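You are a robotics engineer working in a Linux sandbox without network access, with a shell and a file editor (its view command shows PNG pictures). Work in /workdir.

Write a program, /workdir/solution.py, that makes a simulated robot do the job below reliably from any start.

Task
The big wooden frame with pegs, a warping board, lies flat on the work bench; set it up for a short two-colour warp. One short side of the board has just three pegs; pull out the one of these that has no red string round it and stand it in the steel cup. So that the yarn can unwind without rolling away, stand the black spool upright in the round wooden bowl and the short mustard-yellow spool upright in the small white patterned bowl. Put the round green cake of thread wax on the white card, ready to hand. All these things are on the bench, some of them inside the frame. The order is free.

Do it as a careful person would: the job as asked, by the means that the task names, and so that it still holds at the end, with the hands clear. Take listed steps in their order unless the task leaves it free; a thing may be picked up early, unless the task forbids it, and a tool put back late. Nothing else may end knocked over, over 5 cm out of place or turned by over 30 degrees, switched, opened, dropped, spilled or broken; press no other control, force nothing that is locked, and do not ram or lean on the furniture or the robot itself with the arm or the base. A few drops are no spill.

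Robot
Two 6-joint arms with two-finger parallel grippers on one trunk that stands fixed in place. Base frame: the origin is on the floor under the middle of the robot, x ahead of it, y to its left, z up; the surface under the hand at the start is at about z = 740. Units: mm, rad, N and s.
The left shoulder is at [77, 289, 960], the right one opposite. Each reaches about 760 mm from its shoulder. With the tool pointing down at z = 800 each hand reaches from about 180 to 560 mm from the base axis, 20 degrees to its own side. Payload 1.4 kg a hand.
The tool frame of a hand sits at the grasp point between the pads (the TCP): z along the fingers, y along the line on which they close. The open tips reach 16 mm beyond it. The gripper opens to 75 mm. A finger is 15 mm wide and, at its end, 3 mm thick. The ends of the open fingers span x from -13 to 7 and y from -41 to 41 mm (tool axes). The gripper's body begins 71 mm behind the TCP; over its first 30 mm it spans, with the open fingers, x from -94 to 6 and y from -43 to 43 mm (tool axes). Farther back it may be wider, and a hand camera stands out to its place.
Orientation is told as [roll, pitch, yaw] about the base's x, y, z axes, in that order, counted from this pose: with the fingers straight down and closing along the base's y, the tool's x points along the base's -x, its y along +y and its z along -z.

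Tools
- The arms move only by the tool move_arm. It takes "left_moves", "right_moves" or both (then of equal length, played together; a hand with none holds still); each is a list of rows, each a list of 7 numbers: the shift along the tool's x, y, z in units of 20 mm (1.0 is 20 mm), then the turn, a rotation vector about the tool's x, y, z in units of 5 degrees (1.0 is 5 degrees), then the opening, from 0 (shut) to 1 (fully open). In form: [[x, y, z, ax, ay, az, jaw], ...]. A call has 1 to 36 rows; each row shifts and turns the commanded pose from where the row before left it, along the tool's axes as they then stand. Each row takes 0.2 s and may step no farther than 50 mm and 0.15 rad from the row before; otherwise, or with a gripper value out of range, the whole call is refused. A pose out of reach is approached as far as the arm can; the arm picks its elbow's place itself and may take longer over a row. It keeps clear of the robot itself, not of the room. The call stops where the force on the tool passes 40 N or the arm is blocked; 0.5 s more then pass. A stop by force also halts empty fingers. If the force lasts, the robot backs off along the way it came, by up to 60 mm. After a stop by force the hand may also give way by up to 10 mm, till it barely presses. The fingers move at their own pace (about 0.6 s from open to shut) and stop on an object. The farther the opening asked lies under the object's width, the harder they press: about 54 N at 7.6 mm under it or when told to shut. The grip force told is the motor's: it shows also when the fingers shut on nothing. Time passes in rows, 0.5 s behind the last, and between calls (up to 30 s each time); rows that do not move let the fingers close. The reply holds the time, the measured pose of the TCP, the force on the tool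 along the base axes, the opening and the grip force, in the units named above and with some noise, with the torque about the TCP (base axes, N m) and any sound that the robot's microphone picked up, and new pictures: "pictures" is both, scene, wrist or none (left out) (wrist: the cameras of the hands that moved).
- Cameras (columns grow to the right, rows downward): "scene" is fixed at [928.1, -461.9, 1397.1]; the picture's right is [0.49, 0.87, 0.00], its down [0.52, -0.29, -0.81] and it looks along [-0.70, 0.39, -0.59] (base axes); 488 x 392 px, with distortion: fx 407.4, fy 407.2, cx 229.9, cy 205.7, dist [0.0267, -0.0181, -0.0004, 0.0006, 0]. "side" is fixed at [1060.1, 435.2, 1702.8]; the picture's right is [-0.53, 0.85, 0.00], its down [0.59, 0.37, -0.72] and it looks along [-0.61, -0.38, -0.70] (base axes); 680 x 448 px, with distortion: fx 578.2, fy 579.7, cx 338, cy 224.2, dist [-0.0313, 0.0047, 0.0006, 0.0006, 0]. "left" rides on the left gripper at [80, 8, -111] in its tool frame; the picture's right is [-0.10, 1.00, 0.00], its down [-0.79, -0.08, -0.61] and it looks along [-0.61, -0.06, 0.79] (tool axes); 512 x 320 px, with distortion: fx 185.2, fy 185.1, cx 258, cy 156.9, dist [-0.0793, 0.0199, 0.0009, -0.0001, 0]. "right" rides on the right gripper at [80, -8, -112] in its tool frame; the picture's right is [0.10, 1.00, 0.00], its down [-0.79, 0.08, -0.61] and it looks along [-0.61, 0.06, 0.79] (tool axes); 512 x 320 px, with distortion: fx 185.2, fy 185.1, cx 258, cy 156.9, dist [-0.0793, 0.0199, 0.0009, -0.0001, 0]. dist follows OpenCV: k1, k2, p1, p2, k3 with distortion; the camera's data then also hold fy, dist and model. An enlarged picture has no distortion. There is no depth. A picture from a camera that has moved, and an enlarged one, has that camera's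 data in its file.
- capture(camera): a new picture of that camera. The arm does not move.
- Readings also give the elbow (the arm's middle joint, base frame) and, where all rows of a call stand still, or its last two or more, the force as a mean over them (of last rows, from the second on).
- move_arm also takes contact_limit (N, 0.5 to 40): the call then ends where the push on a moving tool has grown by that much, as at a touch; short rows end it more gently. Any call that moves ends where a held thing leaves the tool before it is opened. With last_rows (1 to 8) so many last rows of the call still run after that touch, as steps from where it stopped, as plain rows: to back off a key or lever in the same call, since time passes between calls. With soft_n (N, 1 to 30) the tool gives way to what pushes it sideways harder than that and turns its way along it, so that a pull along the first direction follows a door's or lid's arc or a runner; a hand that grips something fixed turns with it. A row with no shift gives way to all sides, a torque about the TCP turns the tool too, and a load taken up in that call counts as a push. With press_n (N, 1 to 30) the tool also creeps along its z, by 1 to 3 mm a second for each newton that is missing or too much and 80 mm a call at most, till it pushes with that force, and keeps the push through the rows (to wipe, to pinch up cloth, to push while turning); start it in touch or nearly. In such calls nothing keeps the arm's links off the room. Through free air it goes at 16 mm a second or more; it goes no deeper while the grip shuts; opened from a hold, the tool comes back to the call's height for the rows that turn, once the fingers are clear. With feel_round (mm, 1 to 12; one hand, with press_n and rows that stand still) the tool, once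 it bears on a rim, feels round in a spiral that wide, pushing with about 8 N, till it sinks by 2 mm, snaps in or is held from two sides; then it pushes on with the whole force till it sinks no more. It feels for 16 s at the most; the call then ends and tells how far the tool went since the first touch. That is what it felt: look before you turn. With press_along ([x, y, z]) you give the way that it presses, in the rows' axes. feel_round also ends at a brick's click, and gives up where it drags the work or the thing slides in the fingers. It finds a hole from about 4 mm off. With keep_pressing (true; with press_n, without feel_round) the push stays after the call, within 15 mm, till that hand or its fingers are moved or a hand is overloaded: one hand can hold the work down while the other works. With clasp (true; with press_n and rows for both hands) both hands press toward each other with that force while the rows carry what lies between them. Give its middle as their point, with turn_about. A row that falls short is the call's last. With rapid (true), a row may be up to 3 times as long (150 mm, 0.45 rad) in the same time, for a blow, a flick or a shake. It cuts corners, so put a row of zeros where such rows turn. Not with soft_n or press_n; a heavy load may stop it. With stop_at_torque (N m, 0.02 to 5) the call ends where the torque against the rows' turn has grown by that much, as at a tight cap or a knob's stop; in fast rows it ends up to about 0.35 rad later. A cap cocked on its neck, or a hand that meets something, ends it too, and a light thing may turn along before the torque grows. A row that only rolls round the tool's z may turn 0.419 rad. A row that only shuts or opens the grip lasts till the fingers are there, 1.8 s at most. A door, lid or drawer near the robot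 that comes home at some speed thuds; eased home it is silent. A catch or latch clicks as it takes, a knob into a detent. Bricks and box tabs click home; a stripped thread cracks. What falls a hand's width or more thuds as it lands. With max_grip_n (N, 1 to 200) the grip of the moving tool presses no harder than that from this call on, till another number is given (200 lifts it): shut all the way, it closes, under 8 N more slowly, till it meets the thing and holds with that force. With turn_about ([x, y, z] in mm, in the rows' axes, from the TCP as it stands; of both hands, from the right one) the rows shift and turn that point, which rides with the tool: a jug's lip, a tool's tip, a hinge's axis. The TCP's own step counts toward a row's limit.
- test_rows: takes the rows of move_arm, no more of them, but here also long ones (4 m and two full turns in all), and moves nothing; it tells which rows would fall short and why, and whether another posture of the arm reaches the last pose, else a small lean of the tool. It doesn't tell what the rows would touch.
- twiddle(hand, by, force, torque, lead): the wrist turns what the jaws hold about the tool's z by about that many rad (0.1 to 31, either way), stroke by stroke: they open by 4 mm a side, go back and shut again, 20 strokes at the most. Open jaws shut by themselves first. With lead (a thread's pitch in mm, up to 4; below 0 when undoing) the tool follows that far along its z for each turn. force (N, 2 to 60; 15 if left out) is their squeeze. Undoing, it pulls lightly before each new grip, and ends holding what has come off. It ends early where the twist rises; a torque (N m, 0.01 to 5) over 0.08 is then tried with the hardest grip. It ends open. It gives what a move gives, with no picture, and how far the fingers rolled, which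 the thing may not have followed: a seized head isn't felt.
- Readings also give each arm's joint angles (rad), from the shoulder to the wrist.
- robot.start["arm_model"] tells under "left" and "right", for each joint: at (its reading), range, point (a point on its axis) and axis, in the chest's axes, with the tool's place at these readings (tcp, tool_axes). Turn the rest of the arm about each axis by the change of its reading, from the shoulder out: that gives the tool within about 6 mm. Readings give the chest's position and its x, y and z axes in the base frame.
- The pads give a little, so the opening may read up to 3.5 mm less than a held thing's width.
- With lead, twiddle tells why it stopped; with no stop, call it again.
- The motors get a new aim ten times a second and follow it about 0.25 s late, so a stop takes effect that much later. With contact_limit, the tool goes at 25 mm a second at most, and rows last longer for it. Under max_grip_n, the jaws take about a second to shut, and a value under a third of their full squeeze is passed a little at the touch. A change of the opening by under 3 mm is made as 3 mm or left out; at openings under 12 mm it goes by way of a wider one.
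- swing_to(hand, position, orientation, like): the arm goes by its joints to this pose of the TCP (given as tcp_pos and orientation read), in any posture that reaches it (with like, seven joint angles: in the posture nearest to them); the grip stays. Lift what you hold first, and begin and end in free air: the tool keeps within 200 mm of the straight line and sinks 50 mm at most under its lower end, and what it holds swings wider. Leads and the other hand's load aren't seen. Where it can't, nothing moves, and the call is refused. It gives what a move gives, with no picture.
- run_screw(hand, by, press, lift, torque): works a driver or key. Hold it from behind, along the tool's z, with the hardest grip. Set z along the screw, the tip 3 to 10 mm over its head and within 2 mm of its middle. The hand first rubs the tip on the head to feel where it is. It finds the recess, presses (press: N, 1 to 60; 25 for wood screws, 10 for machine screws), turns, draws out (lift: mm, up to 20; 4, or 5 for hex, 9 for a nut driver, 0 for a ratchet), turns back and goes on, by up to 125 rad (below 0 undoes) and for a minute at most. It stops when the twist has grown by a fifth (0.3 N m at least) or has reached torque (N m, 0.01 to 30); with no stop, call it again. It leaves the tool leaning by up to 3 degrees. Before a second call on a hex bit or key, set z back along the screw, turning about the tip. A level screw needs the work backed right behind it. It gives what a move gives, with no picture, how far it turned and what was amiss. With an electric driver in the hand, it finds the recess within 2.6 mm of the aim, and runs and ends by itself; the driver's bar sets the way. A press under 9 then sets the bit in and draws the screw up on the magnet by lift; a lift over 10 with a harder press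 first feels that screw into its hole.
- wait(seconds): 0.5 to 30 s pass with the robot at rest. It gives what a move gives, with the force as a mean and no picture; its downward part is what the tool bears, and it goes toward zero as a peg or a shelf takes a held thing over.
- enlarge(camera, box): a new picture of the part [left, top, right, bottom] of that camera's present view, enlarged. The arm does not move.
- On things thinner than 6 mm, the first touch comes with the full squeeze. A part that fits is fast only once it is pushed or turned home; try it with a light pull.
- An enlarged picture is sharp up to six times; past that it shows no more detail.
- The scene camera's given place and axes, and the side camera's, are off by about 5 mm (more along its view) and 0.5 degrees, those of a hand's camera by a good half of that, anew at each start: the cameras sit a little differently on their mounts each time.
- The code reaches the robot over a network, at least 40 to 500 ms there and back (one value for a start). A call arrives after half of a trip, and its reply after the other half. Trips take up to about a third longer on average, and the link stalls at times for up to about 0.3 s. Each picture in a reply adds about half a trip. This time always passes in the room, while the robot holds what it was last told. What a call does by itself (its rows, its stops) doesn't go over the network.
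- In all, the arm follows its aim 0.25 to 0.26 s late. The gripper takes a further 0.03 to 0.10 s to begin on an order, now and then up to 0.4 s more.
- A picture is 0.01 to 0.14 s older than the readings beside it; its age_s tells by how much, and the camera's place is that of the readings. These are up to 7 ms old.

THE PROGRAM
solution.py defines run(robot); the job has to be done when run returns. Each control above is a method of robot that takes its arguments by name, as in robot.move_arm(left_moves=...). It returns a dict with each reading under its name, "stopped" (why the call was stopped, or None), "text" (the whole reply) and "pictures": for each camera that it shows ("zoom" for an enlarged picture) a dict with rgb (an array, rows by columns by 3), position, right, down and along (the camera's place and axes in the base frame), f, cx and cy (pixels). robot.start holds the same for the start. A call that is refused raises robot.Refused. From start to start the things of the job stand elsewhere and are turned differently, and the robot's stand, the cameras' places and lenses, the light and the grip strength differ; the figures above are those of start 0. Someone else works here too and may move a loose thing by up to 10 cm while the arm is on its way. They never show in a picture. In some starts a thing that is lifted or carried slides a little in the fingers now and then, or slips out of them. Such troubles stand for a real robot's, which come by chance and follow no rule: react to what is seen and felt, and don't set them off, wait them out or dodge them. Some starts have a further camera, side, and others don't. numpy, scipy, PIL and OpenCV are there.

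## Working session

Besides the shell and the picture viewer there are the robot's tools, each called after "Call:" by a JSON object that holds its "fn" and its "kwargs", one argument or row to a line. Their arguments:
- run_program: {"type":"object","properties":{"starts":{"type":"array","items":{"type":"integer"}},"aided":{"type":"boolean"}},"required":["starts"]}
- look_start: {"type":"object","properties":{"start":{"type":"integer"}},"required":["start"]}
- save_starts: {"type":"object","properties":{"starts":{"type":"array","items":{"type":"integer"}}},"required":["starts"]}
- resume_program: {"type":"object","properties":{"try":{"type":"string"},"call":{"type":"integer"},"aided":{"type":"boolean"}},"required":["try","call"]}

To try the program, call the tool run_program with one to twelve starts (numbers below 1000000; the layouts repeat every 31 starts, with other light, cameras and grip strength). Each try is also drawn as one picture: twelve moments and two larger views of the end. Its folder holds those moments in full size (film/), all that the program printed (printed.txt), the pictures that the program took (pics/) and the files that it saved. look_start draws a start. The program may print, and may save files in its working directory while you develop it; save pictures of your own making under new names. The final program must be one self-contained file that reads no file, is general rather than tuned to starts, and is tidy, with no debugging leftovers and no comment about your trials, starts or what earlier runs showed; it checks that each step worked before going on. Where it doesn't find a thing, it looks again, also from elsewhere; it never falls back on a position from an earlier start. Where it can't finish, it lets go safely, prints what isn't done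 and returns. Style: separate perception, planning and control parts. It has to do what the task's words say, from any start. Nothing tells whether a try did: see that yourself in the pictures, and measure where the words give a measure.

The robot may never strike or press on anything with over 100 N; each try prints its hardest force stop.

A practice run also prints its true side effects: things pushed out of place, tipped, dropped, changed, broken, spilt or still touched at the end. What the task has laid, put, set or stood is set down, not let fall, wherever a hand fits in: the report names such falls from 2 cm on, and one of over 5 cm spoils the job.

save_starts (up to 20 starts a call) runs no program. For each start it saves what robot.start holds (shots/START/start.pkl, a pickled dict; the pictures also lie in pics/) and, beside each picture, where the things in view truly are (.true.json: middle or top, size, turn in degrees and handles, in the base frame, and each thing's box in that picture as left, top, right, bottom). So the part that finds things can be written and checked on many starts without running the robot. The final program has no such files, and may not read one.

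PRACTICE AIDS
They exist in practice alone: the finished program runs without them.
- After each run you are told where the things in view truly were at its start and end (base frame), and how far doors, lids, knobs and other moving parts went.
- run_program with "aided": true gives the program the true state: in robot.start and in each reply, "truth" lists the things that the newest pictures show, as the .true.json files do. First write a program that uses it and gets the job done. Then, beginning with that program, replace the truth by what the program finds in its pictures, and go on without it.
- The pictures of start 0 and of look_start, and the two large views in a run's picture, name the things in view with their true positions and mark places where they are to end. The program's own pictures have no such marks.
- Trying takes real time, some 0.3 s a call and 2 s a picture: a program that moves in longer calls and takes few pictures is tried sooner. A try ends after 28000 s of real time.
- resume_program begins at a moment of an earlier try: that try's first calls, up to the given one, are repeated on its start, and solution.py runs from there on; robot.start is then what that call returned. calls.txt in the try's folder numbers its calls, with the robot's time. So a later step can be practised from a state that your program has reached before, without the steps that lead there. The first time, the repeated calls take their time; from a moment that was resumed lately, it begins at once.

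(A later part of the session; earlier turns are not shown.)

```bash
cd /workdir; cat parts/3_world.py
```

```text
# ======================================================================================
# Perception: where the hands and the things truly are
# ======================================================================================

class PoseError:
    """A Kalman filter that learns how a hand's true pose differs from its reading.

    Its state holds the joints' offsets, their sag, a fixed twist at the tool, another at the
    arm's base, and a remainder that fades as the arm moves on.
    """

    SPREAD = np.repeat([0.04, 0.008, 0.01, 3, 0.01, 14, 0.006, 1.5], [6, 3, 3, 3, 3, 3, 3, 3])
    FADING = np.repeat([0, 1 / 1.5], [21, 6])
    NOISE = slack(0.002, 0.5) ** 2

    def __init__(self, linkage):
        self.linkage = linkage
        self.state, self.covariance = np.zeros(len(self.SPREAD)), np.diag(self.SPREAD ** 2)
        self.angles = np.zeros(6)

    def _effects(self, readings):
        """For each entry of the state: the twist that it gives the tool, and the share of it that has not faded."""
        angles, points, joints = self.linkage.posture(readings)
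        sag = joints[..., 1:4, :] * length((points[..., 4:5, :] - points[..., 1:4, :]) * FLAT)[..., None] / 300
        tool, base, remainder = np.zeros((3,) + joints.shape) + np.eye(6)
        tool[..., :3, :3] = tool[..., 3:, 3:] = np.swapaxes(readings[..., :3, :3], -1, -2)
        base[..., :3, 3:] = np.cross(np.eye(3), readings[..., None, :3, 3] - self.linkage.base)
        kept = np.exp(-length(angles - self.angles)[..., None] * self.FADING)
        return np.swapaxes(np.concatenate([joints, sag, tool, base, remainder], -2), -1, -2), kept

    def _predict(self, reading):
        effects, kept = self._effects(reading)
        covariance = self.covariance * np.outer(kept, kept) + np.diag((1 - kept ** 2) * self.SPREAD ** 2)
        return effects, kept * self.state, covariance

    def twist(self, readings):
        effects, kept = self._effects(readings)
        return dot(effects, (kept * self.state)[..., None, :])

    def doubt(self, reading):
        """The covariance of the twist."""
        effects, _, covariance = self._predict(reading)
        return effects @ covariance @ effects.T + self.NOISE

    def true_pose(self, reading):
        return twisted(reading, self.twist(reading))

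    def reading_for(self, pose):
        reading = pose
        for _ in range(3):
            reading = twisted(pose, -self.twist(reading))
        return reading

    def learn(self, reading, pose, doubt_left):
        """Takes in the true pose as fitted to a picture, with doubt() as that fit's prior."""
        effects, state, covariance = self._predict(reading)
        doubt = self.doubt(reading)
        gain = covariance @ effects.T @ np.linalg.inv(doubt)
        self.state = state + gain @ (twist_between(reading, pose) - effects @ state)
        self.covariance = covariance - gain @ (doubt - doubt_left) @ gain.T
        self.angles = self.linkage.posture(reading).angles


class Hand:
    """What is known of a hand: its readings, its true pose and what it holds."""

    name = "arms"

    def __init__(self, start, side):
        self.side = side
        self.linkage = Linkage(start, side)
        self.error = PoseError(self.linkage)
        self.load = self.hold = None
        self.read(start)
        self.mount = inverse(self.reading) @ camera_pose(start["pictures"][side])

    def read(self, reply):
        self.reading = frame(tool_axes(*reply[self.side + "_orientation"]), reply[self.side + "_tcp_pos"])
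        self.opening = reply[self.side + "_width"]
        self.place()

    def place(self, pose=None):
        """Sets the true pose of the hand and of its load; by default it is worked out from the reading."""
        self.pose = self.error.true_pose(self.reading) if pose is None else pose
        if self.load:
            self.load.pose = self.pose @ self.hold

    def grips(self, thing):
        """Whether the shut fingers stand as far apart as the thing is wide."""
        return abs(self.opening - 2 * thing.shape.radius) < 6

    def take(self, thing):
        """Makes the thing the hand's load; the fingers have centred it between them."""
        hold = inverse(self.pose) @ thing.pose
        at_pads = to_world(hold, -hold[:3, 2] @ hold[:3, 3] * UP)
        self.load, self.hold = thing, shifted(hold, [0, -at_pads[1], 0])

    def pieces(self):
        fingers = [finger_vertices(self.opening, sign) for sign in (-1, 1)]
        return [to_world(self.pose, piece) for piece in fingers + [PALM_BOX]]

    def spheres(self):
        return np.vstack([placed(self.pose, HAND_SPHERES), self.linkage.spheres(self.reading)])


LOOSE_THINGS = ("white bowl", "cup", "black spool", "mustard spool", "wax", "wooden bowl", "card")
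BENCH_PLACES = grid(np.arange(170, 740, 8), np.arange(-560, 620, 8), [BENCH_Z])
HEADINGS = spin(np.outer(np.arange(12) * np.pi / 6, UP))
FARTHEST_SHIFT = 140
STRING_REDNESS = 0.5
SURE_SUPPORT, DOUBTFUL_SUPPORT, FAIR_SIGHT = 0.55, 0.4, 0.3
CARD_SUPPORT = 0.82  # Many light patches look a little like a card.


def peaks(scores, places, apart, count):
    """Indices of the best scores whose places lie that far apart."""
    scores, found = scores.copy(), []
    for _ in range(count):
        found.append(np.argmax(scores))
        scores[length(places - places[found[-1]]) < apart] = -np.inf
    return found


def fixed_camera_slack(view):
    return slack(0.007, [4, 4, 12], view.pose[:3, :3])


class World:
    """The frame, the things and the hands, kept up to date from pictures."""

    def __init__(self, start):
        self.hands = {side: Hand(start, side) for side in SIDES}
        self.cameras = {name: camera_pose(picture) for name, picture in start["pictures"].items()
                        if name not in SIDES}
        self.tints, self.first_views = {}, []
        self.board = None
        self.pegs, self.doubtful_pegs = [], []
        self.things = {}
        self.sought = list(LOOSE_THINGS)
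        self.in_sight = set()
        self.in_progress = False

    def landmarks(self):
        return [self.board] + self.pegs if self.board else []

    def solids(self):
        return self.landmarks() + list(self.things.values())

    def resting(self):
        """The things that no hand holds."""
        return [thing for thing in self.things.values() if all(thing is not h.load for h in self.hands.values())]

    def at_goal(self, name):
        """Whether the thing stands in or on its goal, as far as is known."""
        thing, goal = self.things.get(name), self.things.get(GOALS[name])
        if not goal or thing not in self.resting():
            return False
        lean, aside = (0.55, 30) if name == "peg" else (0.15, 20)
        return angle_from_up(thing.axis) < lean and length(thing.foot - goal.floor) < aside

    def bare_places(self, thing):
        """Places on the bench with nothing in the way of this thing, whether it stands or lies there."""
        reach = max(thing.shape.radius, thing.shape.height / 2) + 15
        places = BENCH_PLACES[(BENCH_PLACES[:, :2] % 32 < 8).all(1)]
        points = places[:, None] + np.vstack([ring(reach, 0, 20), ring(reach / 2, 0, 10)])
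        sights = plain = 0
        for view in self.first_views:
            pixels, seen = view.visible(points)
            sights, plain = sights + seen, plain + seen * view.sample(view.likeness("bench"), pixels)
        bare = ((sights > 0).mean(1) > 0.6) & ((plain < 0.4 * sights).mean(1) < 0.07)
        for solid in self.landmarks() + self.resting():
            bare &= (solid is thing) | (solid.distance(places + 30 * UP) > reach)
        return places[bare]

    def view(self, camera, picture, enlarged=False):
        hand = self.hands.get(camera)
        view = View(picture, hand.pose @ hand.mount if hand else self.cameras[camera],
                    self.tints.get(camera, USUAL_BENCH_TINT))
        view.camera, view.hand = camera, hand
        self.map_solids([view])
        if not enlarged:
            view.balance()
            self.tints.setdefault(camera, view.bench_tint)
        return view

    def map_solids(self, views):
        pieces = [(solid.name, ConvexHull(piece)) for solid in [*self.solids(), *self.hands.values()]
                  for piece in solid.pieces()]
        for view in views:
            view.map_solids(pieces, np.vstack([h.spheres() for h in self.hands.values() if h is not view.hand]))

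    def survey(self, views):
        """Builds the world from a view of every camera; tells whether the frame was found."""
        fixed = [view for view in views if not view.hand]
        self.board = self._find_frame(fixed)
        if not self.board:
            return False
        self.update(fixed)
        self.find_pegs(self.update(views))
        free = {thing: 4 * thing.freedom for thing in self.things.values()}
        free.update({view: fixed_camera_slack(view) for view in fixed})
        refine(fixed, self.solids(), free, (6, 5, 4, 3, 2))
        self.cameras, self.first_views = {view.camera: view.pose for view in fixed}, fixed
        self.things = {}
        self.update(views)
        return True

    def find_pegs(self, views):
        """Takes the three holes that look most like having a peg; if in doubt, the others may have one too."""
        pegs = [Body("fixed peg", self.board.peg_pose(hole)) for hole in range(len(PEG_HOLES))]
        supports = np.array([evidence(views, peg)[1] for peg in pegs])
        order = np.argsort(-supports)
        self.pegs = [pegs[hole] for hole in sorted(order[:3])]
        self.doubtful_pegs = [pegs[hole] for hole in order[3:] if supports[order[2]] < supports[order[3]] + 0.15]
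        self.map_solids(views)

    def single_out_idle_peg(self, close_ups):
        """Given close-ups of each peg: if just two of them show a string, makes the third a loose thing."""
        bare = [peg for peg, views in zip(self.pegs, close_ups)
                if all((string_redness(view, peg) or 0) < STRING_REDNESS for view in views)]
        if len(bare) == 1:
            self.pegs.remove(bare[0])
            self.things["peg"] = Body("peg", bare[0].pose, IN_HOLE)
            self.sought.append("peg")
        return len(bare) == 1

    def lose_load(self, hand):
        del self.things[hand.load.name]
        hand.load = None

    def _find_frame(self, views):
        """Fits the frame, and the cameras to it, from each of the places where its colour stands out most."""
        board = Board(shifted(FRAME_AT_REST, [360, -150, 0]))
        twists = grid([0], [0], np.arange(-0.28, 0.29, 0.035), np.arange(-156, 157, 12), np.arange(-204, 205, 12), [0])
        moves = twisted(np.eye(4), twists, board.pivot)
        scores = sum(frame_contrast(view, board, moves) for view in views)
        fits = []
        for pose in moves[peaks(scores, twists * [0, 0, 400, 1, 1, 0], 20, 24)] @ board.pose:
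            board.pose = pose
            for view in views:
                view.pose = self.cameras[view.camera]
            free = {view: fixed_camera_slack(view) for view in views}
            refine(views, [board], {board: slack([0, 0, 0.03], [12, 12, 0]), **free}, (8, 7, 6, 5, 4, 3, 2))
            support = np.mean([edge_support(view, board)[1] for view in views])
            fits.append((support, [item.pose for item in (board, *views)]))
        support, poses = max(fits, key=lambda fit: fit[0])
        for item, pose in zip((board, *views), poses):
            item.pose = pose
        return board if support > DOUBTFUL_SUPPORT else None

    def follow_frame(self, views):
        """Fits the frame anew to pictures of the fixed cameras, in case it has shifted."""
        before = self.board.pose
        refine(views, [self.board], {self.board: slack([0.001, 0.001, 0.01], [5, 5, 1])}, (6, 4, 3, 2))
        for peg in self.pegs:
            peg.pose = self.board.pose @ inverse(before) @ peg.pose

    def update(self, views):
        """Takes in pictures of one moment: places the hands, then follows or finds the things.

        Returns the views whose cameras could be placed.
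        """
        views = [view for view in views if not view.hand or self._register(view)]
        self.in_sight = set()
        self.map_solids(views)
        if views:
            for name in self.sought:
                self._follow(name, views)
            self._fit_together(views)
        return views

    def fit_load(self, hand, views):
        """Finds how the load lies in the fingers now, where it may have slid or swung."""
        load, (_, closing, _, pads) = hand.load, hand.pose[:3].T
        about_pads = slack([0.01, 0.045, 0.01], [3, 1, 3], hand.pose[:3, :3])
        about_pads[3:] += np.cross(about_pads[:3].T, load.pivot - pads).T
        fits = []
        for swing, slide in grid([0, -0.13, 0.13], [0, 10]):
            trial = Body(load.name, twisted(load.pose, np.append(swing * closing, -slide * UP), pads))
            refine(views, [trial], {trial: about_pads}, (8, 5, 3, 2))
            fits.append((evidence(views, trial)[1] - 0.5 * abs(swing) - 0.005 * slide, trial.pose))
        support, pose = max(fits, key=lambda fit: fit[0])
        if support > DOUBTFUL_SUPPORT:
            load.pose, hand.hold = pose, inverse(hand.pose) @ pose
        return support

    def _register(self, view):
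        """Fits a hand camera's pose to the frame and the things; tells whether they bear it out."""
        hand, marks = view.hand, self.landmarks() + self.resting()
        doubt = hand.error.doubt(hand.reading)
        view.pivot = hand.pose[:3, 3]

        def fit(pose, prior, reaches):
            view.pose = pose
            refine([view], marks, {view: prior}, reaches)
            shares, supports = np.array([edge_support(view, mark) for mark in marks]).T
            shares[0] *= 8
            return shares @ supports / (shares.sum() + 0.3), view.pose

        first = view.pose
        support, pose = fit(first, np.linalg.cholesky(doubt), (7, 5, 3))
        if support < SURE_SUPPORT or np.trace(doubt[:3, :3]) > 0.04 ** 2:
            turns = np.radians(grid(*[np.arange(-9, 9.1, 1.5)] * 3))
            moves = twisted(np.eye(4), np.hstack([turns, 0 * turns]), view.pivot)
            view.pose = first
            scores = frame_contrast(view, self.board, moves) - dot(turns, turns)
            fits = [fit(inverse(moves[i]) @ first, slack(0.03, 6), (8, 6, 4, 3)) for i in peaks(scores, turns, 0.06, 6)]
            support, pose = max(fits + [(support, pose)], key=lambda result: result[0])
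        if support < DOUBTFUL_SUPPORT:
            view.pose = first
            return False
        view.pose = pose
        hand.place(pose @ inverse(hand.mount))
        view.pivot = hand.pose[:3, 3]
        return True

    def _follow(self, name, views):
        """Keeps a thing where it was unless the pictures speak against that; with a fixed camera, searches for it."""
        known = self.things.get(name)
        if known:
            if known not in self.resting():
                return
            settled = Body(name, known.pose)
            refine(views, [settled], {settled: 5 * known.freedom}, (6, 4))
            sights, support = evidence(views, settled)
            if support > SURE_SUPPORT and sights > FAIR_SIGHT:
                known.pose = settled.pose
                self.in_sight.add(name)
            if support > SURE_SUPPORT or sights < FAIR_SIGHT:
                return
        if all(view.hand for view in views):
            return
        found, best = self._search(name, views)
        if found and (not known or best > support + 0.15):
            self.things[name] = found
            self.in_sight.add(name)
        elif known and support < DOUBTFUL_SUPPORT / 2 and sights > 2 * FAIR_SIGHT:
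            del self.things[name]
        else:
            return
        self.map_solids(views)

    def _ways_to_rest(self, name):
        """Yields models of the thing at the origin, each with the places where it may rest like that."""
        shape, known, goal = SHAPES[name], self.things.get(name), self.things.get(GOALS.get(name))
        places = BENCH_PLACES[self.board.distance(BENCH_PLACES + 40 * UP) > 0.5 * shape.radius]
        if known:
            places = places[length((places - known.middle) * FLAT) < FARTHEST_SHIFT]
        if name == "card":
            sparse = places[(places[:, :2] % 16 < 8).all(1)]
            yield from ((Body(name, frame(turn), LYING), sparse) for turn in HEADINGS[:6])
        elif name != "peg":
            yield Body(name, np.eye(4)), places
        if self.in_progress and shape.tall:
            yield from ((Body(name, frame(turn) @ lying_pose(shape), LYING), places) for turn in HEADINGS[:6])
        if self.in_progress and name != "peg" and goal:
            floor = goal.floor + grid(*[np.arange(-24, 25, 8)] * 2, [0])
            for lean, turns in ((0, HEADINGS[:1]), (0.2, HEADINGS), (0.4, HEADINGS)):
                yield from ((Body(name, frame(turn @ spin([lean, 0, 0])), LEANING), floor) for turn in turns)

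    def _colour_matches(self, name, views):
        """The resting poses at which the thing's colour stands out most; lying ones either way round."""
        trials = []
        for model, places in self._ways_to_rest(name):
            shares, contrasts = np.array([colour_support(view, model, places) for view in views]).swapaxes(0, 1)
            weights = shares ** 2 * [weight_of(view, places) for view in views]
            scores = dot(weights.T, contrasts.T) / (weights.sum(0) + FAIR_SIGHT)
            trials += [(scores[i], Body(name, shifted(model.pose, places[i]), model.freedom))
                       for i in peaks(scores, places, 40, 3)]
        matches = []
        for _, body in sorted(trials, key=lambda trial: -trial[0]):
            if sum(length(match.middle - body.middle) < 40 for match in matches) < 4:
                matches.append(body)
        return matches[:12] + [Body(name, twisted(match.pose, np.append(np.pi * UP, 0 * UP), match.middle), LYING)
                               for match in matches[:12] if not match.upright]

    def _peg_stands(self):
        """The idle peg in each of the free holes, upright in the cup, and leaning on the cup's rim."""
        stands = [Body("peg", pose, IN_HOLE) for pose in map(self.board.peg_pose, range(len(PEG_HOLES)))
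                  if all(length(pose[:3, 3] - peg.foot) > 20 for peg in self.pegs)]
        if "cup" in self.things:
            floor = self.things["cup"].floor
            poses = [frame(origin=floor + aside) for aside in [0 * UP, *ring(12, 0, 6)]]
            poses += [frame(spin(heading * UP), floor) @ frame(spin([0.37, 0, 0]), [0, 21, 3])
                      for heading in np.arange(24) * np.pi / 12]
            stands += [Body("peg", pose, LEANING) for pose in poses]
        return stands

    def _search(self, name, views):
        """The resting pose that the pictures bear out best, and how well they do."""
        found, best = None, CARD_SUPPORT if name == "card" else SURE_SUPPORT
        for body in (self._peg_stands() if name == "peg" else []) + self._colour_matches(name, views):
            for reaches in ((8, 6, 4), (4, 3)):
                refine(views, [body], {body: 8 * body.freedom}, reaches)
            sights, support = evidence(views, body)
            if sights > FAIR_SIGHT and support > best and not self._explained_otherwise(views, body, support):
                found, best = body, support
        return found, best

    def _explained_otherwise(self, views, body, support):
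        """Whether what looks like the body is another thing, or a look-alike that lay there from the start."""
        for other in self.resting():
            names = {body.name, other.name}
            if len(names) == 2 and "card" not in names and names not in map(set, GOALS.items()):
                if length((body.middle - other.middle) * FLAT) < 0.7 * (body.shape.radius + other.shape.radius):
                    if evidence(views, other)[1] > support:
                        return True
        return not body.upright and evidence(self.first_views, body)[1] > support - 0.15

    def _fit_together(self, views):
        """Fits the hand cameras and the things jointly, and learns the hands' errors from that."""
        things = [thing for thing in self.resting() if evidence(views, thing)[1] > DOUBTFUL_SUPPORT]
        free = {thing: 1.5 * thing.freedom for thing in things}
        free.update({view: np.linalg.cholesky(view.hand.error.doubt(view.hand.reading))
                     for view in views if view.hand})
        left = refine(views, self.landmarks() + things, free, (4, 3, 2)) if free else {}
        for view in views:
            if view.hand:
                view.hand.error.learn(view.hand.reading, view.pose @ inverse(view.hand.mount), left[view])
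                view.hand.place()
```

```bash
cd /workdir; cat parts/4_plan.py
```

```text
# ======================================================================================
# Planning
# ======================================================================================

# height: where on its axis a thing is taken; release: the opening that lets it go;
# leans: how it may lean when it is set down.
Grip = namedtuple("Grip", "height force release leans")
GRIPS = {
    "wax": Grip(10, 22, 60, (0, 0.1, 0.2)),
    "peg": Grip(142, 60, 60, (0, 0.1)),
    "black spool": Grip(76, 40, 72, (0,)),
    "mustard spool": Grip(50, 40, 61, (0,)),
}
PAD_MIDDLE, FINGERTIPS = (-3, 0, 2.5), (1, 0, 11.5)
PARKING = {"left": (250, 400, 985), "right": (250, -410, 985)}
CRUISE_Z = BENCH_Z + 130
PEG_LIFT = HOLE_DEPTH + 32

# The hand comes by way of far and near to the final pose, and then goes to away.
Stance = namedtuple("Stance", "cost far near final away")
Grasp = namedtuple("Grasp", "cost hand hold")


def holds_for(thing):
    """Yields, each with a price, poses in the tool's axes in which the thing may be held."""
    usual = GRIPS[thing.name].height
    pad = FINGERTIPS if thing.middle[2] < BENCH_Z + 15 else PAD_MIDDLE
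    ways = grid(np.arange(5, 61, 5), [usual])
    if not thing.upright:
        ways = np.vstack([grid([30, 40, 50, 60], [usual]), grid([70, 90, 110], [usual, usual * 0.7, usual * 0.4])])
        ways = np.vstack([ways, ways * [-1, 1]])
    for degrees, height in ways:
        tool = frame(tool_axes(0, -np.radians(degrees), 0), height * UP)
        yield abs(abs(degrees) - 23) / 57 + 1 - height / usual, frame(origin=pad) @ inverse(tool)


def opening_for(thing):
    """How wide the fingers stand as they come at the thing."""
    return FULL_OPENING if thing.upright else 2 * thing.shape.radius + 16


def shortfall(values, wanted):
    return (np.maximum(wanted - values, 0) / wanted) ** 2


class Planner:
    """Chooses arms, grasps and ways that are in reach and clear of everything known."""

    def __init__(self, world):
        self.world = world

    def gaps(self, hand, poses, spheres, ignore=None):
        """For each of the tool's poses, the smallest gap between the spheres it carries and any solid."""
        spheres = placed(poses, spheres)
        centres = spheres[..., :3]
        distances = [solid.distance(centres) for solid in self.world.solids() + self.world.doubtful_pegs
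                     if solid not in (hand.load, ignore) and solid.name != "card"]
        distances.append(box_distance(np.maximum(TRUNK[0] - centres, centres - TRUNK[1])))
        return (np.min(distances, axis=0) - spheres[..., 3]).min(-1)

    @staticmethod
    def heights(poses, spheres):
        """For each of the tool's poses, how far the spheres it carries are above the bench."""
        return (to_world(poses, spheres[:, :3])[..., 2] - spheres[:, 3]).min(-1) - BENCH_Z

    @staticmethod
    def margins(hand, poses):
        return hand.linkage.margin(hand.error.reading_for(poses))

    def _best_stance(self, hand, stances, thing, opening):
        """The cheapest of the stances, rated by reach and by room; None if none of them will do."""
        corners = np.array([stance[1:] for stance in stances])
        margins = self.margins(hand, corners).min(1)
        fingers = finger_spheres(opening)
        usable = np.flatnonzero((margins > 0.06) & (self.heights(corners[:, 2], fingers) > -2))
        if not len(usable):
            return None
        poses = np.array([sampled(way, 4) for way in corners[usable]])
        body_gaps = np.minimum(self.gaps(hand, poses, HAND_SPHERES), self.heights(poses, HAND_SPHERES)).min(1)
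        finger_gaps = self.gaps(hand, poses, fingers, thing).min(1)
        twist = np.abs(hand.linkage.posture(corners[usable, 2]).angles[:, 4:]).sum(1)
        costs = (np.array([stances[i].cost for i in usable]) + 0.15 * twist + 2 * shortfall(margins[usable], 0.4)
                 + 4 * shortfall(body_gaps, 22) + 3 * shortfall(finger_gaps, 12))
        costs[np.minimum(body_gaps, finger_gaps) < 0] = np.inf
        best = np.argmin(costs)
        return stances[usable[best]]._replace(cost=costs[best]) if np.isfinite(costs[best]) else None

    @staticmethod
    def _turns(pose, hold, like):
        """The tool's poses that have the thing at this pose, turned about its axis; with a price for each."""
        finals = twisted(pose @ inverse(hold), np.outer(np.radians(np.arange(0, 360, 7.5)), [*pose[:3, 2], 0, 0, 0]),
                         pose[:3, 3])
        return [(0 if like is None else 3 * length(twist_between(like, final)[:3]), final)
                for final in finals if final[2, 2] < -0.3]

    def pick_stance(self, hand, thing, hold, like=None):
        """How to come at a thing so that it is held in this way; near to the pose like, if given."""
        lift = PEG_LIFT * thing.axis if thing.freedom is IN_HOLE else 40 * UP
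        stances = []
        for price, final in self._turns(thing.pose, hold, like):
            near = shifted(final, -42 * final[:3, 2])
            for extra, back in ((0, -final[:3, 2]), (0.3, UP)):
                far = shifted(near, 45 * back)
                far[2, 3] = max(far[2, 3], CRUISE_Z + 15)
                stances.append(Stance(price + extra, far, near, final, shifted(final, lift)))
        return self._best_stance(hand, stances, thing, opening_for(thing)) if stances else None

    def place_stance(self, hand, thing, hold, seat, like=None):
        """How to set down on the seat a thing that is held in this way; near to the pose like, if given."""
        grip, stances = GRIPS[thing.name], []
        for (price, level), lean in itertools.product(self._turns(seat.pose, hold, like), grip.leans):
            final = twisted(level, lean * np.append(-level[:3, 1], thing.shape.radius * UP), seat.pose[:3, 3])
            near = shifted(final, max(seat.rim + 24, 35) * UP)
            far = shifted(near, -50 * unit(np.cross(final[:3, 1], UP)))
            far[2, 3] = max(far[2, 3], CRUISE_Z)
            stances.append(Stance(price + 4 * lean, far, near, final, shifted(final, 25 * UP - 55 * final[:3, 2])))
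        return self._best_stance(hand, stances, thing, grip.release) if stances else None

    def grasps(self, thing):
        """The ways in which the thing can be taken where it is."""
        return [Grasp(price + stance.cost, hand, hold)
                for hand, (price, hold) in itertools.product(self.world.hands.values(), holds_for(thing))
                if (stance := self.pick_stance(hand, thing, hold))]

    def best_grasp(self, thing, grasps, seat):
        """The one of the grasps with which the thing is best set down on the seat; None if none will do."""
        stances = [self.place_stance(grasp.hand, thing, grasp.hold, seat) for grasp in grasps]
        usable = [grasp._replace(cost=grasp.cost + stance.cost) for grasp, stance in zip(grasps, stances) if stance]
        return min(usable, key=lambda grasp: grasp.cost, default=None)

    def bench_seats(self, thing, toward):
        """Yields seats on the bare bench near the thing: standing, and lying across the arms' reach."""
        places = self.world.bare_places(thing)
        scores = -length(places - thing.middle) - 0.7 * length(places - toward)
        for place in places[peaks(scores, places, 50, min(len(places), 10))]:
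            if thing.name != "peg":
                yield Seat(frame(origin=place), 0, STANDING)
            for turn in HEADINGS[[3, 9, 4, 8, 2, 10]] if thing.shape.tall else ():
                yield Seat(frame(turn, place) @ lying_pose(thing.shape), 0, LYING)

    def stopover(self, thing, grasps, goal):
        """A grasp and a seat on the bench from which the thing can go on to the goal (any, if that is None)."""
        options, here = [], thing.pose
        for seat in self.bench_seats(thing, goal.middle if goal else thing.middle):
            first = onward = self.best_grasp(thing, grasps, seat)
            if first and goal:
                thing.pose = seat.pose
                onward = self.best_grasp(thing, self.grasps(thing), goal.seat)
                thing.pose = here
            if onward:
                options.append((first.cost + onward.cost, first, seat))
            if len(options) == 4:
                break
        return min(options, key=lambda option: option[0])[1:] if options else None

    def route(self, hand, goal):
        """Poses by way of which the hand gets to the goal with its load; None if there is no clear way."""
        start = hand.pose
        spheres = [HAND_SPHERES, finger_spheres(hand.opening)]
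        if hand.load:
            spheres.append(placed(hand.hold, hand.load.spheres()))
        spheres = np.vstack(spheres)
        sideways = unit(np.cross(UP, goal[:3, 3] - start[:3, 3]))
        ways = [between(start, goal, [0, 0.33, 0.67, 1])]
        for shares, rise, swerve in itertools.product(((0, 1), (0, 0.7), (0.3, 1), (0.3, 0.7)),
                                                      (0, 35, 70, 120, 170), (0, -70, 70)):
            way = between(start, goal, [0, *shares, 1])
            way[1:3, 2, 3] = max(start[2, 3], goal[2, 3]) + rise
            way[1:3, :3, 3] += np.outer(np.mod(shares, 1) > 0, swerve * sideways)
            ways.append(way)
        poses = np.array([sampled(way, 12) for way in ways])
        margins, heights = self.margins(hand, poses), self.heights(poses, spheres)
        gaps = np.minimum(self.gaps(hand, poses, spheres), heights)
        strain = 20 * shortfall(gaps, 35) + 10 * shortfall(margins, 0.2) + shortfall(heights, 60 if hand.load else 130)
        costs = dot(length(np.diff(poses[..., :3, 3], axis=1)), 1 + strain[:, 1:])
        clear = (gaps.min(1) > min(4, gaps[0, 0] - 1)) & (margins.min(1) > min(0, margins[0, 0] - 0.01))
        return ways[np.argmin(np.where(clear, costs, np.inf))][1:] if clear.any() else None

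    def way_up(self, hand):
        """The pose straight above the hand at which it and its load are clear, as far as it is in reach."""
        lowest = hand.load.foot[2] if hand.load else hand.pose[2, 3]
        poses = between(hand.pose, shifted(hand.pose, max(CRUISE_Z + 40 - lowest, 0) * UP), np.linspace(0, 1, 12))
        return poses[max(np.cumprod(self.margins(hand, poses) > 0.02).sum() - 1, 0)]

    def viewpoint(self, hand, target, heading):
        """A pose from which the hand's camera sees the target, looking about along the heading; or None."""
        poses, costs = [], []
        for turn, tilt, distance in grid(np.linspace(-0.9, 0.9, 13), np.radians([10, 20, 30, 40]), [260, 320, 380]):
            axes = tool_axes(0, -tilt, heading + turn)
            poses.append(frame(axes, target - axes @ (hand.mount[:3, 3] + distance * unit(np.array([-0.3, 0, 1])))))
            costs.append(abs(turn) + abs(tilt - 0.5) + distance / 400)
        poses = np.array(poses)
        gaps = self.gaps(hand, poses, np.vstack([HAND_SPHERES, finger_spheres(FULL_OPENING)]))
        fit = (self.margins(hand, poses) > 0.2) & (gaps > 40) & (poses[:, 2, 3] > CRUISE_Z + 30)
        return poses[np.argmin(np.where(fit, costs, np.inf))] if fit.any() else None
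```

```bash
cd /workdir; cat parts/5_control.py
```

```text
# ======================================================================================
# Control
# ======================================================================================

class Setback(Exception):
    """A step did not go as planned; it calls for a new look and a new plan."""


def required(value, complaint):
    if value is None:
        raise Setback(complaint)
    return value


class Arm:
    """Drives one arm so that its hand gets to true poses, despite soft joints and wrong readings."""

    PULL_LEAD, PULL_TWIST = 17, 0.3

    def __init__(self, robot, world, side):
        self.robot, self.world, self.hand = robot, world, world.hands[side]
        self.command, self.jaw = self.hand.reading, 1.0

    def _send(self, commands, **options):
        """Plays one row for each of the commanded poses."""
        for first in range(0, len(commands), 36):
            poses = [self.command, *commands[first:first + 36]]
            steps = [twist_between(np.eye(4), inverse(a) @ b) for a, b in zip(poses, poses[1:])]
            rows = [[*(step[3:] / 20).tolist(), *(np.degrees(step[:3]) / 5).tolist(), self.jaw] for step in steps]
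            try:
                reply = self.robot.move_arm(**{self.hand.side + "_moves": rows}, pictures="none", **options)
            except self.robot.Refused as refusal:
                raise Setback(f"a move was refused: {refusal}") from refusal
            for hand in self.world.hands.values():
                hand.read(reply)
            cut_short = reply["stopped"] or "out of reach" in reply["text"] or "would meet" in reply["text"]
            self.command = self.hand.reading if cut_short else poses[-1]
            if self.hand.load and not self.hand.grips(self.hand.load):
                self.world.lose_load(self.hand)
                raise Setback("it slipped out of the fingers")
            if cut_short:
                raise Setback(reply["stopped"] or "a pose was out of reach")

    def _glide(self, commands, speed):
        """Moves the commanded pose through these poses, easing in and out, at up to speed mm a row."""
        corners = [self.command, *commands]
        twists = np.array([twist_between(a, b) for a, b in zip(corners, corners[1:])])
        marks = np.cumsum([0, *(1e-6 + np.maximum(length(twists[:, 3:]) / speed, length(twists[:, :3]) / 0.11))])
        count = int(np.ceil(1.5 * marks[-1]))
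        times = np.arange(1, count + 1) / count
        places = np.interp(marks[-1] * times ** 2 * (3 - 2 * times), marks, np.arange(len(corners)))
        legs = np.minimum(places.astype(int), len(commands) - 1)
        self._send([between(corners[leg], corners[leg + 1], [place - leg])[0] for leg, place in zip(legs, places)])

    def lag(self):
        return length(self.command[:3, 3] - self.hand.reading[:3, 3])

    def travel(self, way):
        """A move through free air."""
        self._glide([self.hand.error.reading_for(pose) for pose in way], 28 if self.hand.load else 40)
        if self.lag() > 18:
            self.command = self.hand.reading

    def step(self, pose, speed=12):
        """A short move that carries the joints' present lag along."""
        missing = twist_between(self.hand.reading, self.hand.error.reading_for(pose))
        self._glide([twisted(self.command, missing)], speed)

    def settle(self, pose, within=1.5, speed=12):
        """Moves to the pose and nudges the command till friction has given way."""
        for _ in range(4):
            self.step(pose, speed)
            off = twist_between(self.hand.pose, pose)
            if (length(off[3:]) < within and length(off[:3]) < 0.01 * within) or self.lag() > 18:
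                break

    def lower(self, pose):
        """Goes down the pose's plumb line in short steps, to the pose or to a touch; tells whether it touched."""
        lead = self.command[2, 3] - self.hand.reading[2, 3]
        gaps = [(self.hand.pose - pose)[2, 3]]
        while gaps[-1] > 1.5 and (len(gaps) < 4 or gaps[-3] - gaps[-1] > 3):
            self.step(shifted(pose, max(gaps[-1] - 5, 0) * UP), 5)
            gaps.append((self.hand.pose - pose)[2, 3])
        push = lead - (self.command[2, 3] - self.hand.reading[2, 3])
        if push > 7 and gaps[-1] > 1.5:
            self._glide([shifted(self.command, (push - 5) * UP)], 5)
        return gaps[-1] > 1.5

    def work_loose(self):
        """Draws a tight peg out with a light pull while twisting it to and fro, so that the frame stays put."""
        hand, start, axis, pivot = self.hand, self.hand.pose, self.hand.load.axis, self.hand.load.middle
        lag = self.PULL_LEAD
        for stroke in range(80):
            risen = (hand.pose[:3, 3] - start[:3, 3]) @ axis
            if risen > PEG_LIFT - self.PULL_LEAD / 2:
                return
            turn = (-1) ** stroke * self.PULL_TWIST * (lag > 0.55 * self.PULL_LEAD)
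            aim = twisted(start, np.append(turn * axis, min(risen + self.PULL_LEAD, PEG_LIFT + 5) * axis), pivot)
            reading = hand.error.reading_for(aim)
            self._glide([twisted(reading, 0.8 * lag * hand.linkage.stray(reading, axis))], 8)
            lag = (aim[:3, 3] - hand.pose[:3, 3]) @ axis
        raise Setback("it does not come out of its hole")

    def open(self, opening):
        self.hand.load, self.jaw = None, opening / FULL_OPENING
        self._send([self.command] * 2)

    def close(self, force):
        self.jaw = 0.0
        self._send([self.command] * 3, max_grip_n=force)


class Eyes:
    """Takes the pictures from which the world is kept up to date."""

    def __init__(self, robot, world):
        self.robot, self.world, self.latest = robot, world, {}

    def pictures(self, cameras):
        return {camera: self.robot.capture(camera=camera)["pictures"][camera] for camera in cameras}

    def views(self, pictures):
        views = [self.world.view(camera, picture) for camera, picture in pictures.items()]
        self.latest.update({view.camera: view for view in views})
        return views

    def look(self, *cameras):
        """Updates the world from these cameras; returns the views that could be placed."""
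        return self.world.update(self.views(self.pictures(cameras)))

    def look_for(self, name, hand):
        """Looks with the hand's camera, and with the fixed ones if that is not enough; tells if the thing is seen."""
        views = self.look(hand.side)
        if name not in self.world.in_sight:
            self.world.update(views + self.views(self.pictures(self.world.cameras)))
        return name in self.world.in_sight

    def close_ups(self, cameras, point, radius):
        """Enlarged pictures of the point's surroundings, from those of the cameras that have it in view."""
        views = []
        for view in map(self.latest.get, cameras):
            pixel, inside = view.project(point)
            if inside:
                half = max(radius * view.scale(point), view.size[1] / 12)
                box = np.clip([pixel - half, pixel + half], 0, view.size).astype(int).ravel().tolist()
                picture = self.robot.enlarge(camera=view.camera, box=box)["pictures"]["zoom"]
                views.append(self.world.view(view.camera, picture, enlarged=True))
        return views

    def check_load(self, hand):
        """Finds how the load lies in the fingers, from the hand's latest picture and the fixed cameras' close-ups."""
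        close_ups = self.close_ups(self.world.cameras, hand.load.middle, 0.6 * hand.load.shape.height + 35)
        self.world.fit_load(hand, [self.latest[hand.side], *close_ups])


LOOKOUTS = (("left", (430, 80), -0.5), ("right", (400, -350), 0), ("left", (480, 300), 0), ("right", (450, -120), 0.5))
ATTEMPTS, ROUNDS = 5, 3
HOVER = 16


class Job:
    """Carries out the steps, looking before and after every move that matters."""

    def __init__(self, robot):
        self.robot = robot
        self.world = World(robot.start)
        self.planner = Planner(self.world)
        self.eyes = Eyes(robot, self.world)
        self.arms = {side: Arm(robot, self.world, side) for side in SIDES}

    def run(self):
        if self.survey():
            self.persist(self.tell_pegs_apart, attempts=1)
            for _ in range(ROUNDS):
                for name in GOALS:
                    self.see_to(name)
                self.stand_back()
                if not self.undone():
                    break
        for name in self.undone():
            print(f"Not done: the {name} is not at the {GOALS[name]}.")

    def undone(self):
        return [name for name in GOALS if not self.world.at_goal(name)]

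    # Moving about

    def go(self, arm, pose):
        """Takes the hand to the pose along a clear way, with the other arm out of the way."""
        for other in self.arms.values():
            if other is not arm:
                self.park(other)
        arm.travel(required(self.planner.route(arm.hand, pose), "there is no clear way"))

    def park(self, arm):
        pose = frame(tool_axes(0, 0, 0), PARKING[arm.hand.side])
        if length(arm.hand.pose[:3, 3] - pose[:3, 3]) > 50:
            arm.travel(required(self.planner.route(arm.hand, pose), "there is no clear way back"))

    def rise(self, arm):
        """Lifts the hand clear of what it was working at; a hand that holds nothing opens first."""
        if not arm.hand.load and arm.jaw == 0:
            arm.open(FULL_OPENING)
        arm.step(self.planner.way_up(arm.hand))

    def stand_back(self):
        """Parks the arms and looks over the whole bench."""
        for arm in self.arms.values():
            self.persist(self.park, arm)
        self.eyes.look(*self.world.cameras)

    def persist(self, step, *arguments, attempts=2):
        """Runs the step till it works, getting clear and looking anew after each setback."""
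        for _ in range(attempts):
            try:
                return step(*arguments)
            except Setback as setback:
                print(f"Setback: {setback}.")
            for arm in self.arms.values():
                with contextlib.suppress(Setback):
                    self.rise(arm)
            self.eyes.look(*SIDES, *self.world.cameras)

    # Finding things

    def survey(self):
        """Builds the world from the first pictures, or else from new ones with the hands elsewhere."""
        pictures = self.robot.start["pictures"]
        for rise in (0, 40, 80):
            if self.world.survey(self.eyes.views(pictures)):
                return True
            for side, arm in self.arms.items():
                with contextlib.suppress(Setback):
                    arm.travel([frame(tool_axes(0, 0, 0), PARKING[side] + rise * UP)])
            pictures = self.eyes.pictures(pictures)
        print("The frame was not found.")
        return False

    def lookouts(self, places):
        """Takes an empty hand's camera to each of the places in turn, and yields what is seen from there."""
        for side, target, heading in places:
            arm = self.arms[side]
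            pose = None if arm.hand.load else self.planner.viewpoint(arm.hand, target, heading)
            if pose is not None:
                self.go(arm, pose)
                yield self.eyes.look(side, *self.world.cameras)

    def find(self, name):
        """The thing, looked for from other places if it is not known."""
        if name == "peg" and name not in self.world.sought:
            self.tell_pegs_apart()
        sweep = self.lookouts((side, (*place, BENCH_Z), heading) for side, place, heading in LOOKOUTS)
        while name not in self.world.things:
            required(next(sweep, None), f"the {name} is nowhere to be seen")
        return self.world.things[name]

    def tell_pegs_apart(self):
        """Finds the peg without a string, from close-ups of the fixed cameras or else of a hand's."""
        row = to_world(self.world.board.pose, PEG_HOLES)
        sweep = self.lookouts((side, row[hole], heading) for hole in (3, 1, 5)
                              for side, heading in (("right", 0.9), ("left", -0.9)))
        cameras = self.world.cameras
        while self.world.doubtful_pegs or not self.world.single_out_idle_peg(
                [self.eyes.close_ups(cameras, peg.foot + (HOLE_DEPTH + 33) * peg.axis, 45) for peg in self.world.pegs]):
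            views = required(next(sweep, None), "the pegs and their strings cannot be made out")
            self.world.find_pegs(views)
            cameras = [view.camera for view in views]

    def recheck(self, name, hand, strict=False):
        """The thing, if it is still where it was; if strict, one that is not plainly seen is forgotten."""
        before = self.world.things[name].middle
        if not self.eyes.look_for(name, hand) and strict:
            self.world.things.pop(name, None)
        thing = self.world.things.get(name)
        if not thing or length(thing.middle - before) > 12:
            raise Setback(f"the {name} is not where it was")
        return thing

    # Handling things

    def see_to(self, name):
        self.persist(self.transfer, name, attempts=ATTEMPTS)
        for arm in self.arms.values():
            if arm.hand.load:
                self.persist(self.put_aside, arm)

    def transfer(self, name):
        """Takes the thing to its goal from wherever it is now, by way of a stopover if one grasp will not do."""
        arm = next((arm for arm in self.arms.values() if arm.hand.load), None)
        if not arm:
            thing, goal = self.find(name), self.find(GOALS[name])
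            if self.world.at_goal(name):
                return
            grasps = self.planner.grasps(thing)
            grasp = self.planner.best_grasp(thing, grasps, goal.seat)
            if not grasp:
                grasp, _ = required(self.planner.stopover(thing, grasps, goal), f"the {name} cannot be taken")
            arm = self.arms[grasp.hand.side]
            self.pick(arm, name, grasp.hold)
        self.place(arm, GOALS[name])
        self.confirm(arm, name)

    def pick(self, arm, name, hold):
        hand, thing = arm.hand, self.world.things[name]
        stance = required(self.planner.pick_stance(hand, thing, hold), f"the {name} cannot be taken")
        self.world.in_progress = True
        arm.open(opening_for(thing))
        self.go(arm, stance.far)
        stance = self.aim_at_thing(hand, name, hold, stance, strict=True)
        arm.settle(stance.near, 4)
        stance = self.aim_at_thing(hand, name, hold, stance)
        arm.step(shifted(stance.final, HOVER * UP))
        stance = self.aim_at_thing(hand, name, hold, stance)
        arm.lower(stance.final)
        thing = self.recheck(name, hand)
        arm.close(GRIPS[name].force)
        if not hand.grips(thing):
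            raise Setback(f"the fingers missed the {name}")
        hand.take(thing)
        if thing.freedom is IN_HOLE:
            arm.work_loose()
            self.world.follow_frame(self.eyes.views(self.eyes.pictures(self.world.cameras)))
        else:
            arm.step(shifted(hand.pose, (stance.away - stance.final)[:3, 3]), 7)

    def aim_at_thing(self, hand, name, hold, stance, strict=False):
        """The stance for taking the thing, mended by a new look at it."""
        thing = self.recheck(name, hand, strict and self.world.things[name].freedom is not IN_HOLE)
        return required(self.planner.pick_stance(hand, thing, hold, stance.final), f"the {name} has no room")

    def place(self, arm, goal_name):
        hand, goal = arm.hand, self.find(goal_name)
        stance = self.planner.place_stance(hand, hand.load, hand.hold, goal.seat)
        if not stance:
            self.put_aside(arm, goal)
            raise Setback(f"the {goal_name} calls for a new grasp")
        self.go(arm, stance.far)
        stance = self.aim_at_goal(hand, goal_name, stance, strict=True)
        arm.settle(stance.near, 3)
        stance = self.aim_at_goal(hand, goal_name, stance)
        arm.step(shifted(stance.final, HOVER * UP))
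        stance = self.aim_at_goal(hand, goal_name, stance, load_in_view=False)
        self.set_down(arm, stance, self.world.things[goal_name].seat)

    def aim_at_goal(self, hand, goal_name, stance, strict=False, load_in_view=True):
        """The stance for setting the load down, mended by a new look at the goal and at the load."""
        goal = self.recheck(goal_name, hand, strict)
        if load_in_view:
            self.eyes.check_load(hand)
        return required(self.planner.place_stance(hand, hand.load, hand.hold, goal.seat, stance.final),
                        f"the {goal_name} has no room")

    def set_down(self, arm, stance, seat):
        """Lowers the load till it stands, lets go and draws the hand away."""
        thing = arm.hand.load
        if not arm.lower(shifted(stance.final, -30 * UP)):
            raise Setback(f"there is nothing to set the {thing.name} on")
        thing.pose, thing.freedom = seat.pose, seat.freedom
        arm.open(GRIPS[thing.name].release)
        arm.step(stance.away)

    def confirm(self, arm, name):
        """Checks that the thing has stayed at its goal, from better places if need be."""
        goal = self.world.things[GOALS[name]]
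        sweep = self.lookouts((arm.hand.side, goal.middle, heading) for heading in (-0.5, 0.5))
        self.eyes.look_for(name, arm.hand)
        while name not in self.world.in_sight:
            if next(sweep, None) is None:
                self.world.things.pop(name, None)
                break
        if not self.world.at_goal(name):
            raise Setback(f"the {name} has not stayed at the {GOALS[name]}")

    def put_aside(self, arm, goal=None):
        """Sets the load down on the bare bench, if possible where it can be taken on to the goal."""
        hand = arm.hand
        held = [Grasp(0, hand, hand.hold)]
        plan = goal and self.planner.stopover(hand.load, held, goal) or self.planner.stopover(hand.load, held, None)
        _, seat = required(plan, f"there is no place for the {hand.load.name}")
        stance = self.planner.place_stance(hand, hand.load, hand.hold, seat)
        self.go(arm, stance.far)
        self.eyes.look(hand.side)
        arm.settle(stance.near, 3)
        self.eyes.look(hand.side)
        arm.step(shifted(stance.final, HOVER * UP))
        self.set_down(arm, stance, seat)


def run(robot):
    Job(robot).run()
```

```bash
cd /workdir; cat dev/hooks.py dev/traces.py; cat dev/res.sh; cat dev/t_flip.py; cat dev/rp.py; ls runs | tail -30; df -h /workdir | tail -1
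```

```text
# ---------------------------------------------------------------- development hooks (not in the final program)
import pickle as _pickle, time as _time, traceback as _tb
np.set_printoptions(precision=1, suppress=True, linewidth=220)
_NM = {'idle peg': 'peg', 'steel cup': 'cup', 'patterned bowl': 'white bowl', 'wax cake': 'wax', 'warp card': 'card'}
_TRUTH, _STATE = {}, {'call': 0, 't': 0}


def _take_truth(reply):
    for t in reply.get('truth', []) or []:
        if 'centre' in t and 'size' in t:
            n = t['name']
            if n == 'idle peg' and t['centre'][1] > 600:
                continue
            if n == 'yarn spool':
                n = 'black spool' if max(t['size']) > 95 else 'mustard spool'
            _TRUTH[_NM.get(n, n)] = dict(t, call=_STATE['call'])


class Recorder:
    def __init__(self, robot):
        self._robot, self.start, self.Refused, self.log = robot, robot.start, robot.Refused, [('start', {}, robot.start)]
        _take_truth(robot.start)

    def __getattr__(self, name):
        def call(**kw):
            reply = getattr(self._robot, name)(**kw)
            _STATE['call'] += 1
            _STATE['t'] = reply.get('time_s', _STATE['t'])
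            self.log.append((name, kw, reply))
            _take_truth(reply)
            if reply.get('stopped'):
                note('STOPPED', reply['stopped'])
            return reply
        return call


def note(*a):
    if not _STATE.get('quiet'):
        print('[%d %.0fs]' % (_STATE['call'], _STATE['t']), *a, file=_STATE.get('out'), flush=True)


def _desc(p):
    return '%s h%d t%d' % (p[:3, 3].round(1), np.degrees(np.arctan2(-p[0, 1], p[1, 1])), np.degrees(angle_from_up(-p[:3, 2])))


def _errors(world, only=None):
    """Errors beyond 3 mm, less the common offset of the world."""
    out, fresh = [], {n: _TRUTH[n] for n in world.things if n in _TRUTH and _STATE['call'] - _TRUTH[n]['call'] < 4}
    if fresh and not hasattr(world, '_off') and world.pegs and 'peg' in _TRUTH:
        world._off = Body('peg', world.board.peg_pose(1)).middle - _TRUTH['peg']['centre']
    for n, t in fresh.items():
        b = world.things[n]
        e, tilt = b.middle - t['centre'] - getattr(world, '_off', 0), np.degrees(angle_from_up(b.axis))
        if only == n or (not only and (length(e) > 4.5 or abs(tilt - t.get('tilt', 0)) > 4)):
            out.append('%s %s tilt %d/%d' % (n[:5], e, tilt, t.get('tilt', 0)))
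    return ' '.join(out)


def _wrap(cls, name, after=None, before=None):
    old = getattr(cls, name)

    def new(self, *a, **k):
        if before:
            before(self, *a, **k)
        t0 = _time.process_time()
        r = old(self, *a, **k)
        if after:
            after(self, r, _time.process_time() - t0, *a, **k)
        return r
    setattr(cls, name, new)


exec(open('/workdir/dev/traces.py').read())
_plain_run = run


def load_log(name):
    import glob
    from PIL import Image
    folder = '/workdir/runs/' + name
    log = _pickle.load(open(folder + '/log.pkl', 'rb'))
    files = {}
    for f in sorted(glob.glob(folder + '/pics/*.png')):
        files.setdefault(f.rsplit('_', 1)[1][:-4], []).append(f)
    for _, _, reply in log:
        for camera, picture in reply.get('pictures', {}).items():
            picture['rgb'] = np.array(Image.open(files[camera].pop(0)).convert('RGB'))
    return log


class Replay:
    """Plays a recorded try up to a call, then hands over to the live robot (if any)."""
    def __init__(self, name, upto=None, live=None):
        self.log, self.live, self.at = load_log(name), live, 0
        self.upto = upto or len(self.log) - 1
        self.start, self.replay = self.log[0][2], live is None
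        self.Refused = live.Refused if live else type('Refused', (Exception,), {})

    def __getattr__(self, name):
        def call(**kw):
            if self.at >= self.upto:
                if not self.live:
                    raise SystemExit('replay over')
                return getattr(self.live, name)(**kw)
            self.at += 1
            n, k, reply = self.log[self.at]
            if n != name or k.get('camera') != kw.get('camera'):
                raise SystemExit('replay differs at %d: %s %s, recorded %s %s' % (self.at, name, kw.get('camera'), n, k.get('camera')))
            _STATE['quiet'] = bool(self.live) and self.at < self.upto
            return reply
        return call


RESUME = None
_print = print
def print(*a, **k):
    if 'file' not in k and _STATE.get('out'):
        note(*a)
    _print(*a, **k)


def run(robot):
    if RESUME and getattr(robot, 'replay', False) is not True:
        _STATE['quiet'] = True
        robot = Replay(*RESUME, live=robot)
    rec = Recorder(robot)
    if getattr(robot, 'replay', False) is not True:
        _STATE['out'] = open('trace.txt', 'w')
    try:
        _plain_run(rec)
    except SystemExit as e:
        print(e)
    except Exception:
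        print(_tb.format_exc())
    finally:
        print(_STATE.get('summary'))
        if getattr(robot, 'replay', False) is not True:
            strip = lambda r: dict(r, pictures={c: {k: v for k, v in p.items() if k != 'rgb'} for c, p in r.get('pictures', {}).items()})
            _pickle.dump([(n, k, strip(r)) for n, k, r in rec.log], open('log.pkl', 'wb'))
def _after_update(w, r, dt, views):
    note('look', ','.join(v.camera for v in views), 'UNUSED' if len(r) < len(views) else '', 'cpu %.1f' % dt, 'MISSING %s' % [n for n in w.sought if n not in w.things] if len(w.things) < len(w.sought) else '', 'sight', ','.join(n[:3] for n in sorted(w.in_sight)), '|', _errors(w))
_wrap(World, 'update', _after_update)
_wrap(World, 'fit_load', lambda w, r, dt, hand, views: note('load support %.2f' % r, 'hold', hand.hold[:3, 3], 'tilt %.1f' % np.degrees(angle_from_up(hand.load.axis)), 'open', hand.opening, _errors(w, hand.load.name)))
_wrap(Arm, 'settle', lambda a, r, dt, pose, *x, **k: note('settle', _desc(pose), 'off', twist_between(pose, a.hand.pose)[3:], np.degrees(twist_between(pose, a.hand.pose)[:3]), 'lag', twist_between(a.command, a.hand.reading)[3:]))
_wrap(Arm, 'travel', lambda a, r, dt, way: note('travel', a.hand.side, _desc(way[-1]), 'off', twist_between(way[-1], a.hand.pose)[3:]))
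_wrap(Arm, 'close', lambda a, r, dt, *x: note('closed', a.hand.opening))
_wrap(Arm, 'work_loose', lambda a, r, dt, *x: note('pulled'), lambda a: note('pull'))
_wrap(Arm, 'lower', lambda a, r, dt, pose: note('lowered', 'touch' if r else '', a.hand.load.foot if a.hand.load else '', 'off', twist_between(pose, a.hand.pose)[3:], np.degrees(twist_between(pose, a.hand.pose)[:3]), 'lag', twist_between(a.command, a.hand.reading)[3:]))
_wrap(World, 'follow_frame', lambda w, r, dt, *x: note('frame moved', twist_between(_STATE['frame'], w.board.pose) * [57, 57, 57, 1, 1, 1]), lambda w, *x: _STATE.update(frame=w.board.pose))
_wrap(World, 'find_pegs', lambda w, r, dt, views: note('pegs', not w.doubtful_pegs, np.array([evidence(views, Body('fixed peg', w.board.peg_pose(h)))[1] for h in range(7)]) * 10))
_wrap(World, 'single_out_idle_peg', before=lambda w, cu: note('redness', [[None if string_redness(v, p) is None else round(float(string_redness(v, p)), 2) for v in vs] for p, vs in zip(w.pegs, cu)]))
_wrap(Job, 'transfer', before=lambda j, *a: note('==== transfer', a))
_wrap(Job, 'run', after=lambda j, r, dt: _STATE.update(summary='undone %s cpu %.0f calls %d ' % (j.undone(), dt, _STATE['call']) + ' '.join('%s %s t%s' % (n[:3], (np.array(_TRUTH[n]['centre']) - _TRUTH[g]['centre'])[:2], _TRUTH[n].get('tilt')) for n, g in GOALS.items() if n in _TRUTH and g in _TRUTH)))
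sh /workdir/dev/build.sh dev; sed -i "s/^RESUME = None/RESUME = ('$1', $2)/" /workdir/solution.py
from wr import *
name=sys.argv[3]
def hook(W,i,V,Z):
    b=W.things.get(name)
    if V and b and i>=int(sys.argv[2]) and not any(h.load for h in W.hands.values()) and b.axis[2]<0.5:
        out=[]
        for flip in (0,1):
            c=Body(name,twisted(b.pose,np.append(flip*np.pi*UP,[0,0,0]),b.middle),LYING)
            refine(V,[c],{c:3*c.freedom},(4,3,2))
            res=np.concatenate([ (lambda e: np.abs(e.offsets)/length(e.gradients))(v.edges(o,name,3)) for v in V for o in c.outlines(v.eye)])
            out.append((evidence(V,c)[1],np.mean(np.minimum(res,2))))
        print(i,[v.camera for v in V],b.axis*10,np.array(out).ravel()*100,b.middle-D._TRUTH[name]['centre'])
replay(sys.argv[1],135,9999,hook)
import sys; sys.path.insert(0,'/workdir/dev')
import devsol as D
D._STATE['quiet']=True
r=D.Replay(sys.argv[1],int(sys.argv[2])); D.run(r); print(r.at)
008_start24
008_start3
009_start24
010_start1
010_start2
013_start4
013_start5
013_start6
013_start7
013_start8
013_start9
014_start10
014_start11
014_start12
014_start13
014_start14
014_start15
014_start16
014_start17
015_start12
015_start17
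015_start18
015_start19
015_start20
015_start21
015_start22
015_start23
016_start20
017_start20
018_start20
/dev/vda        252G  2.9G   79G   4% /
```

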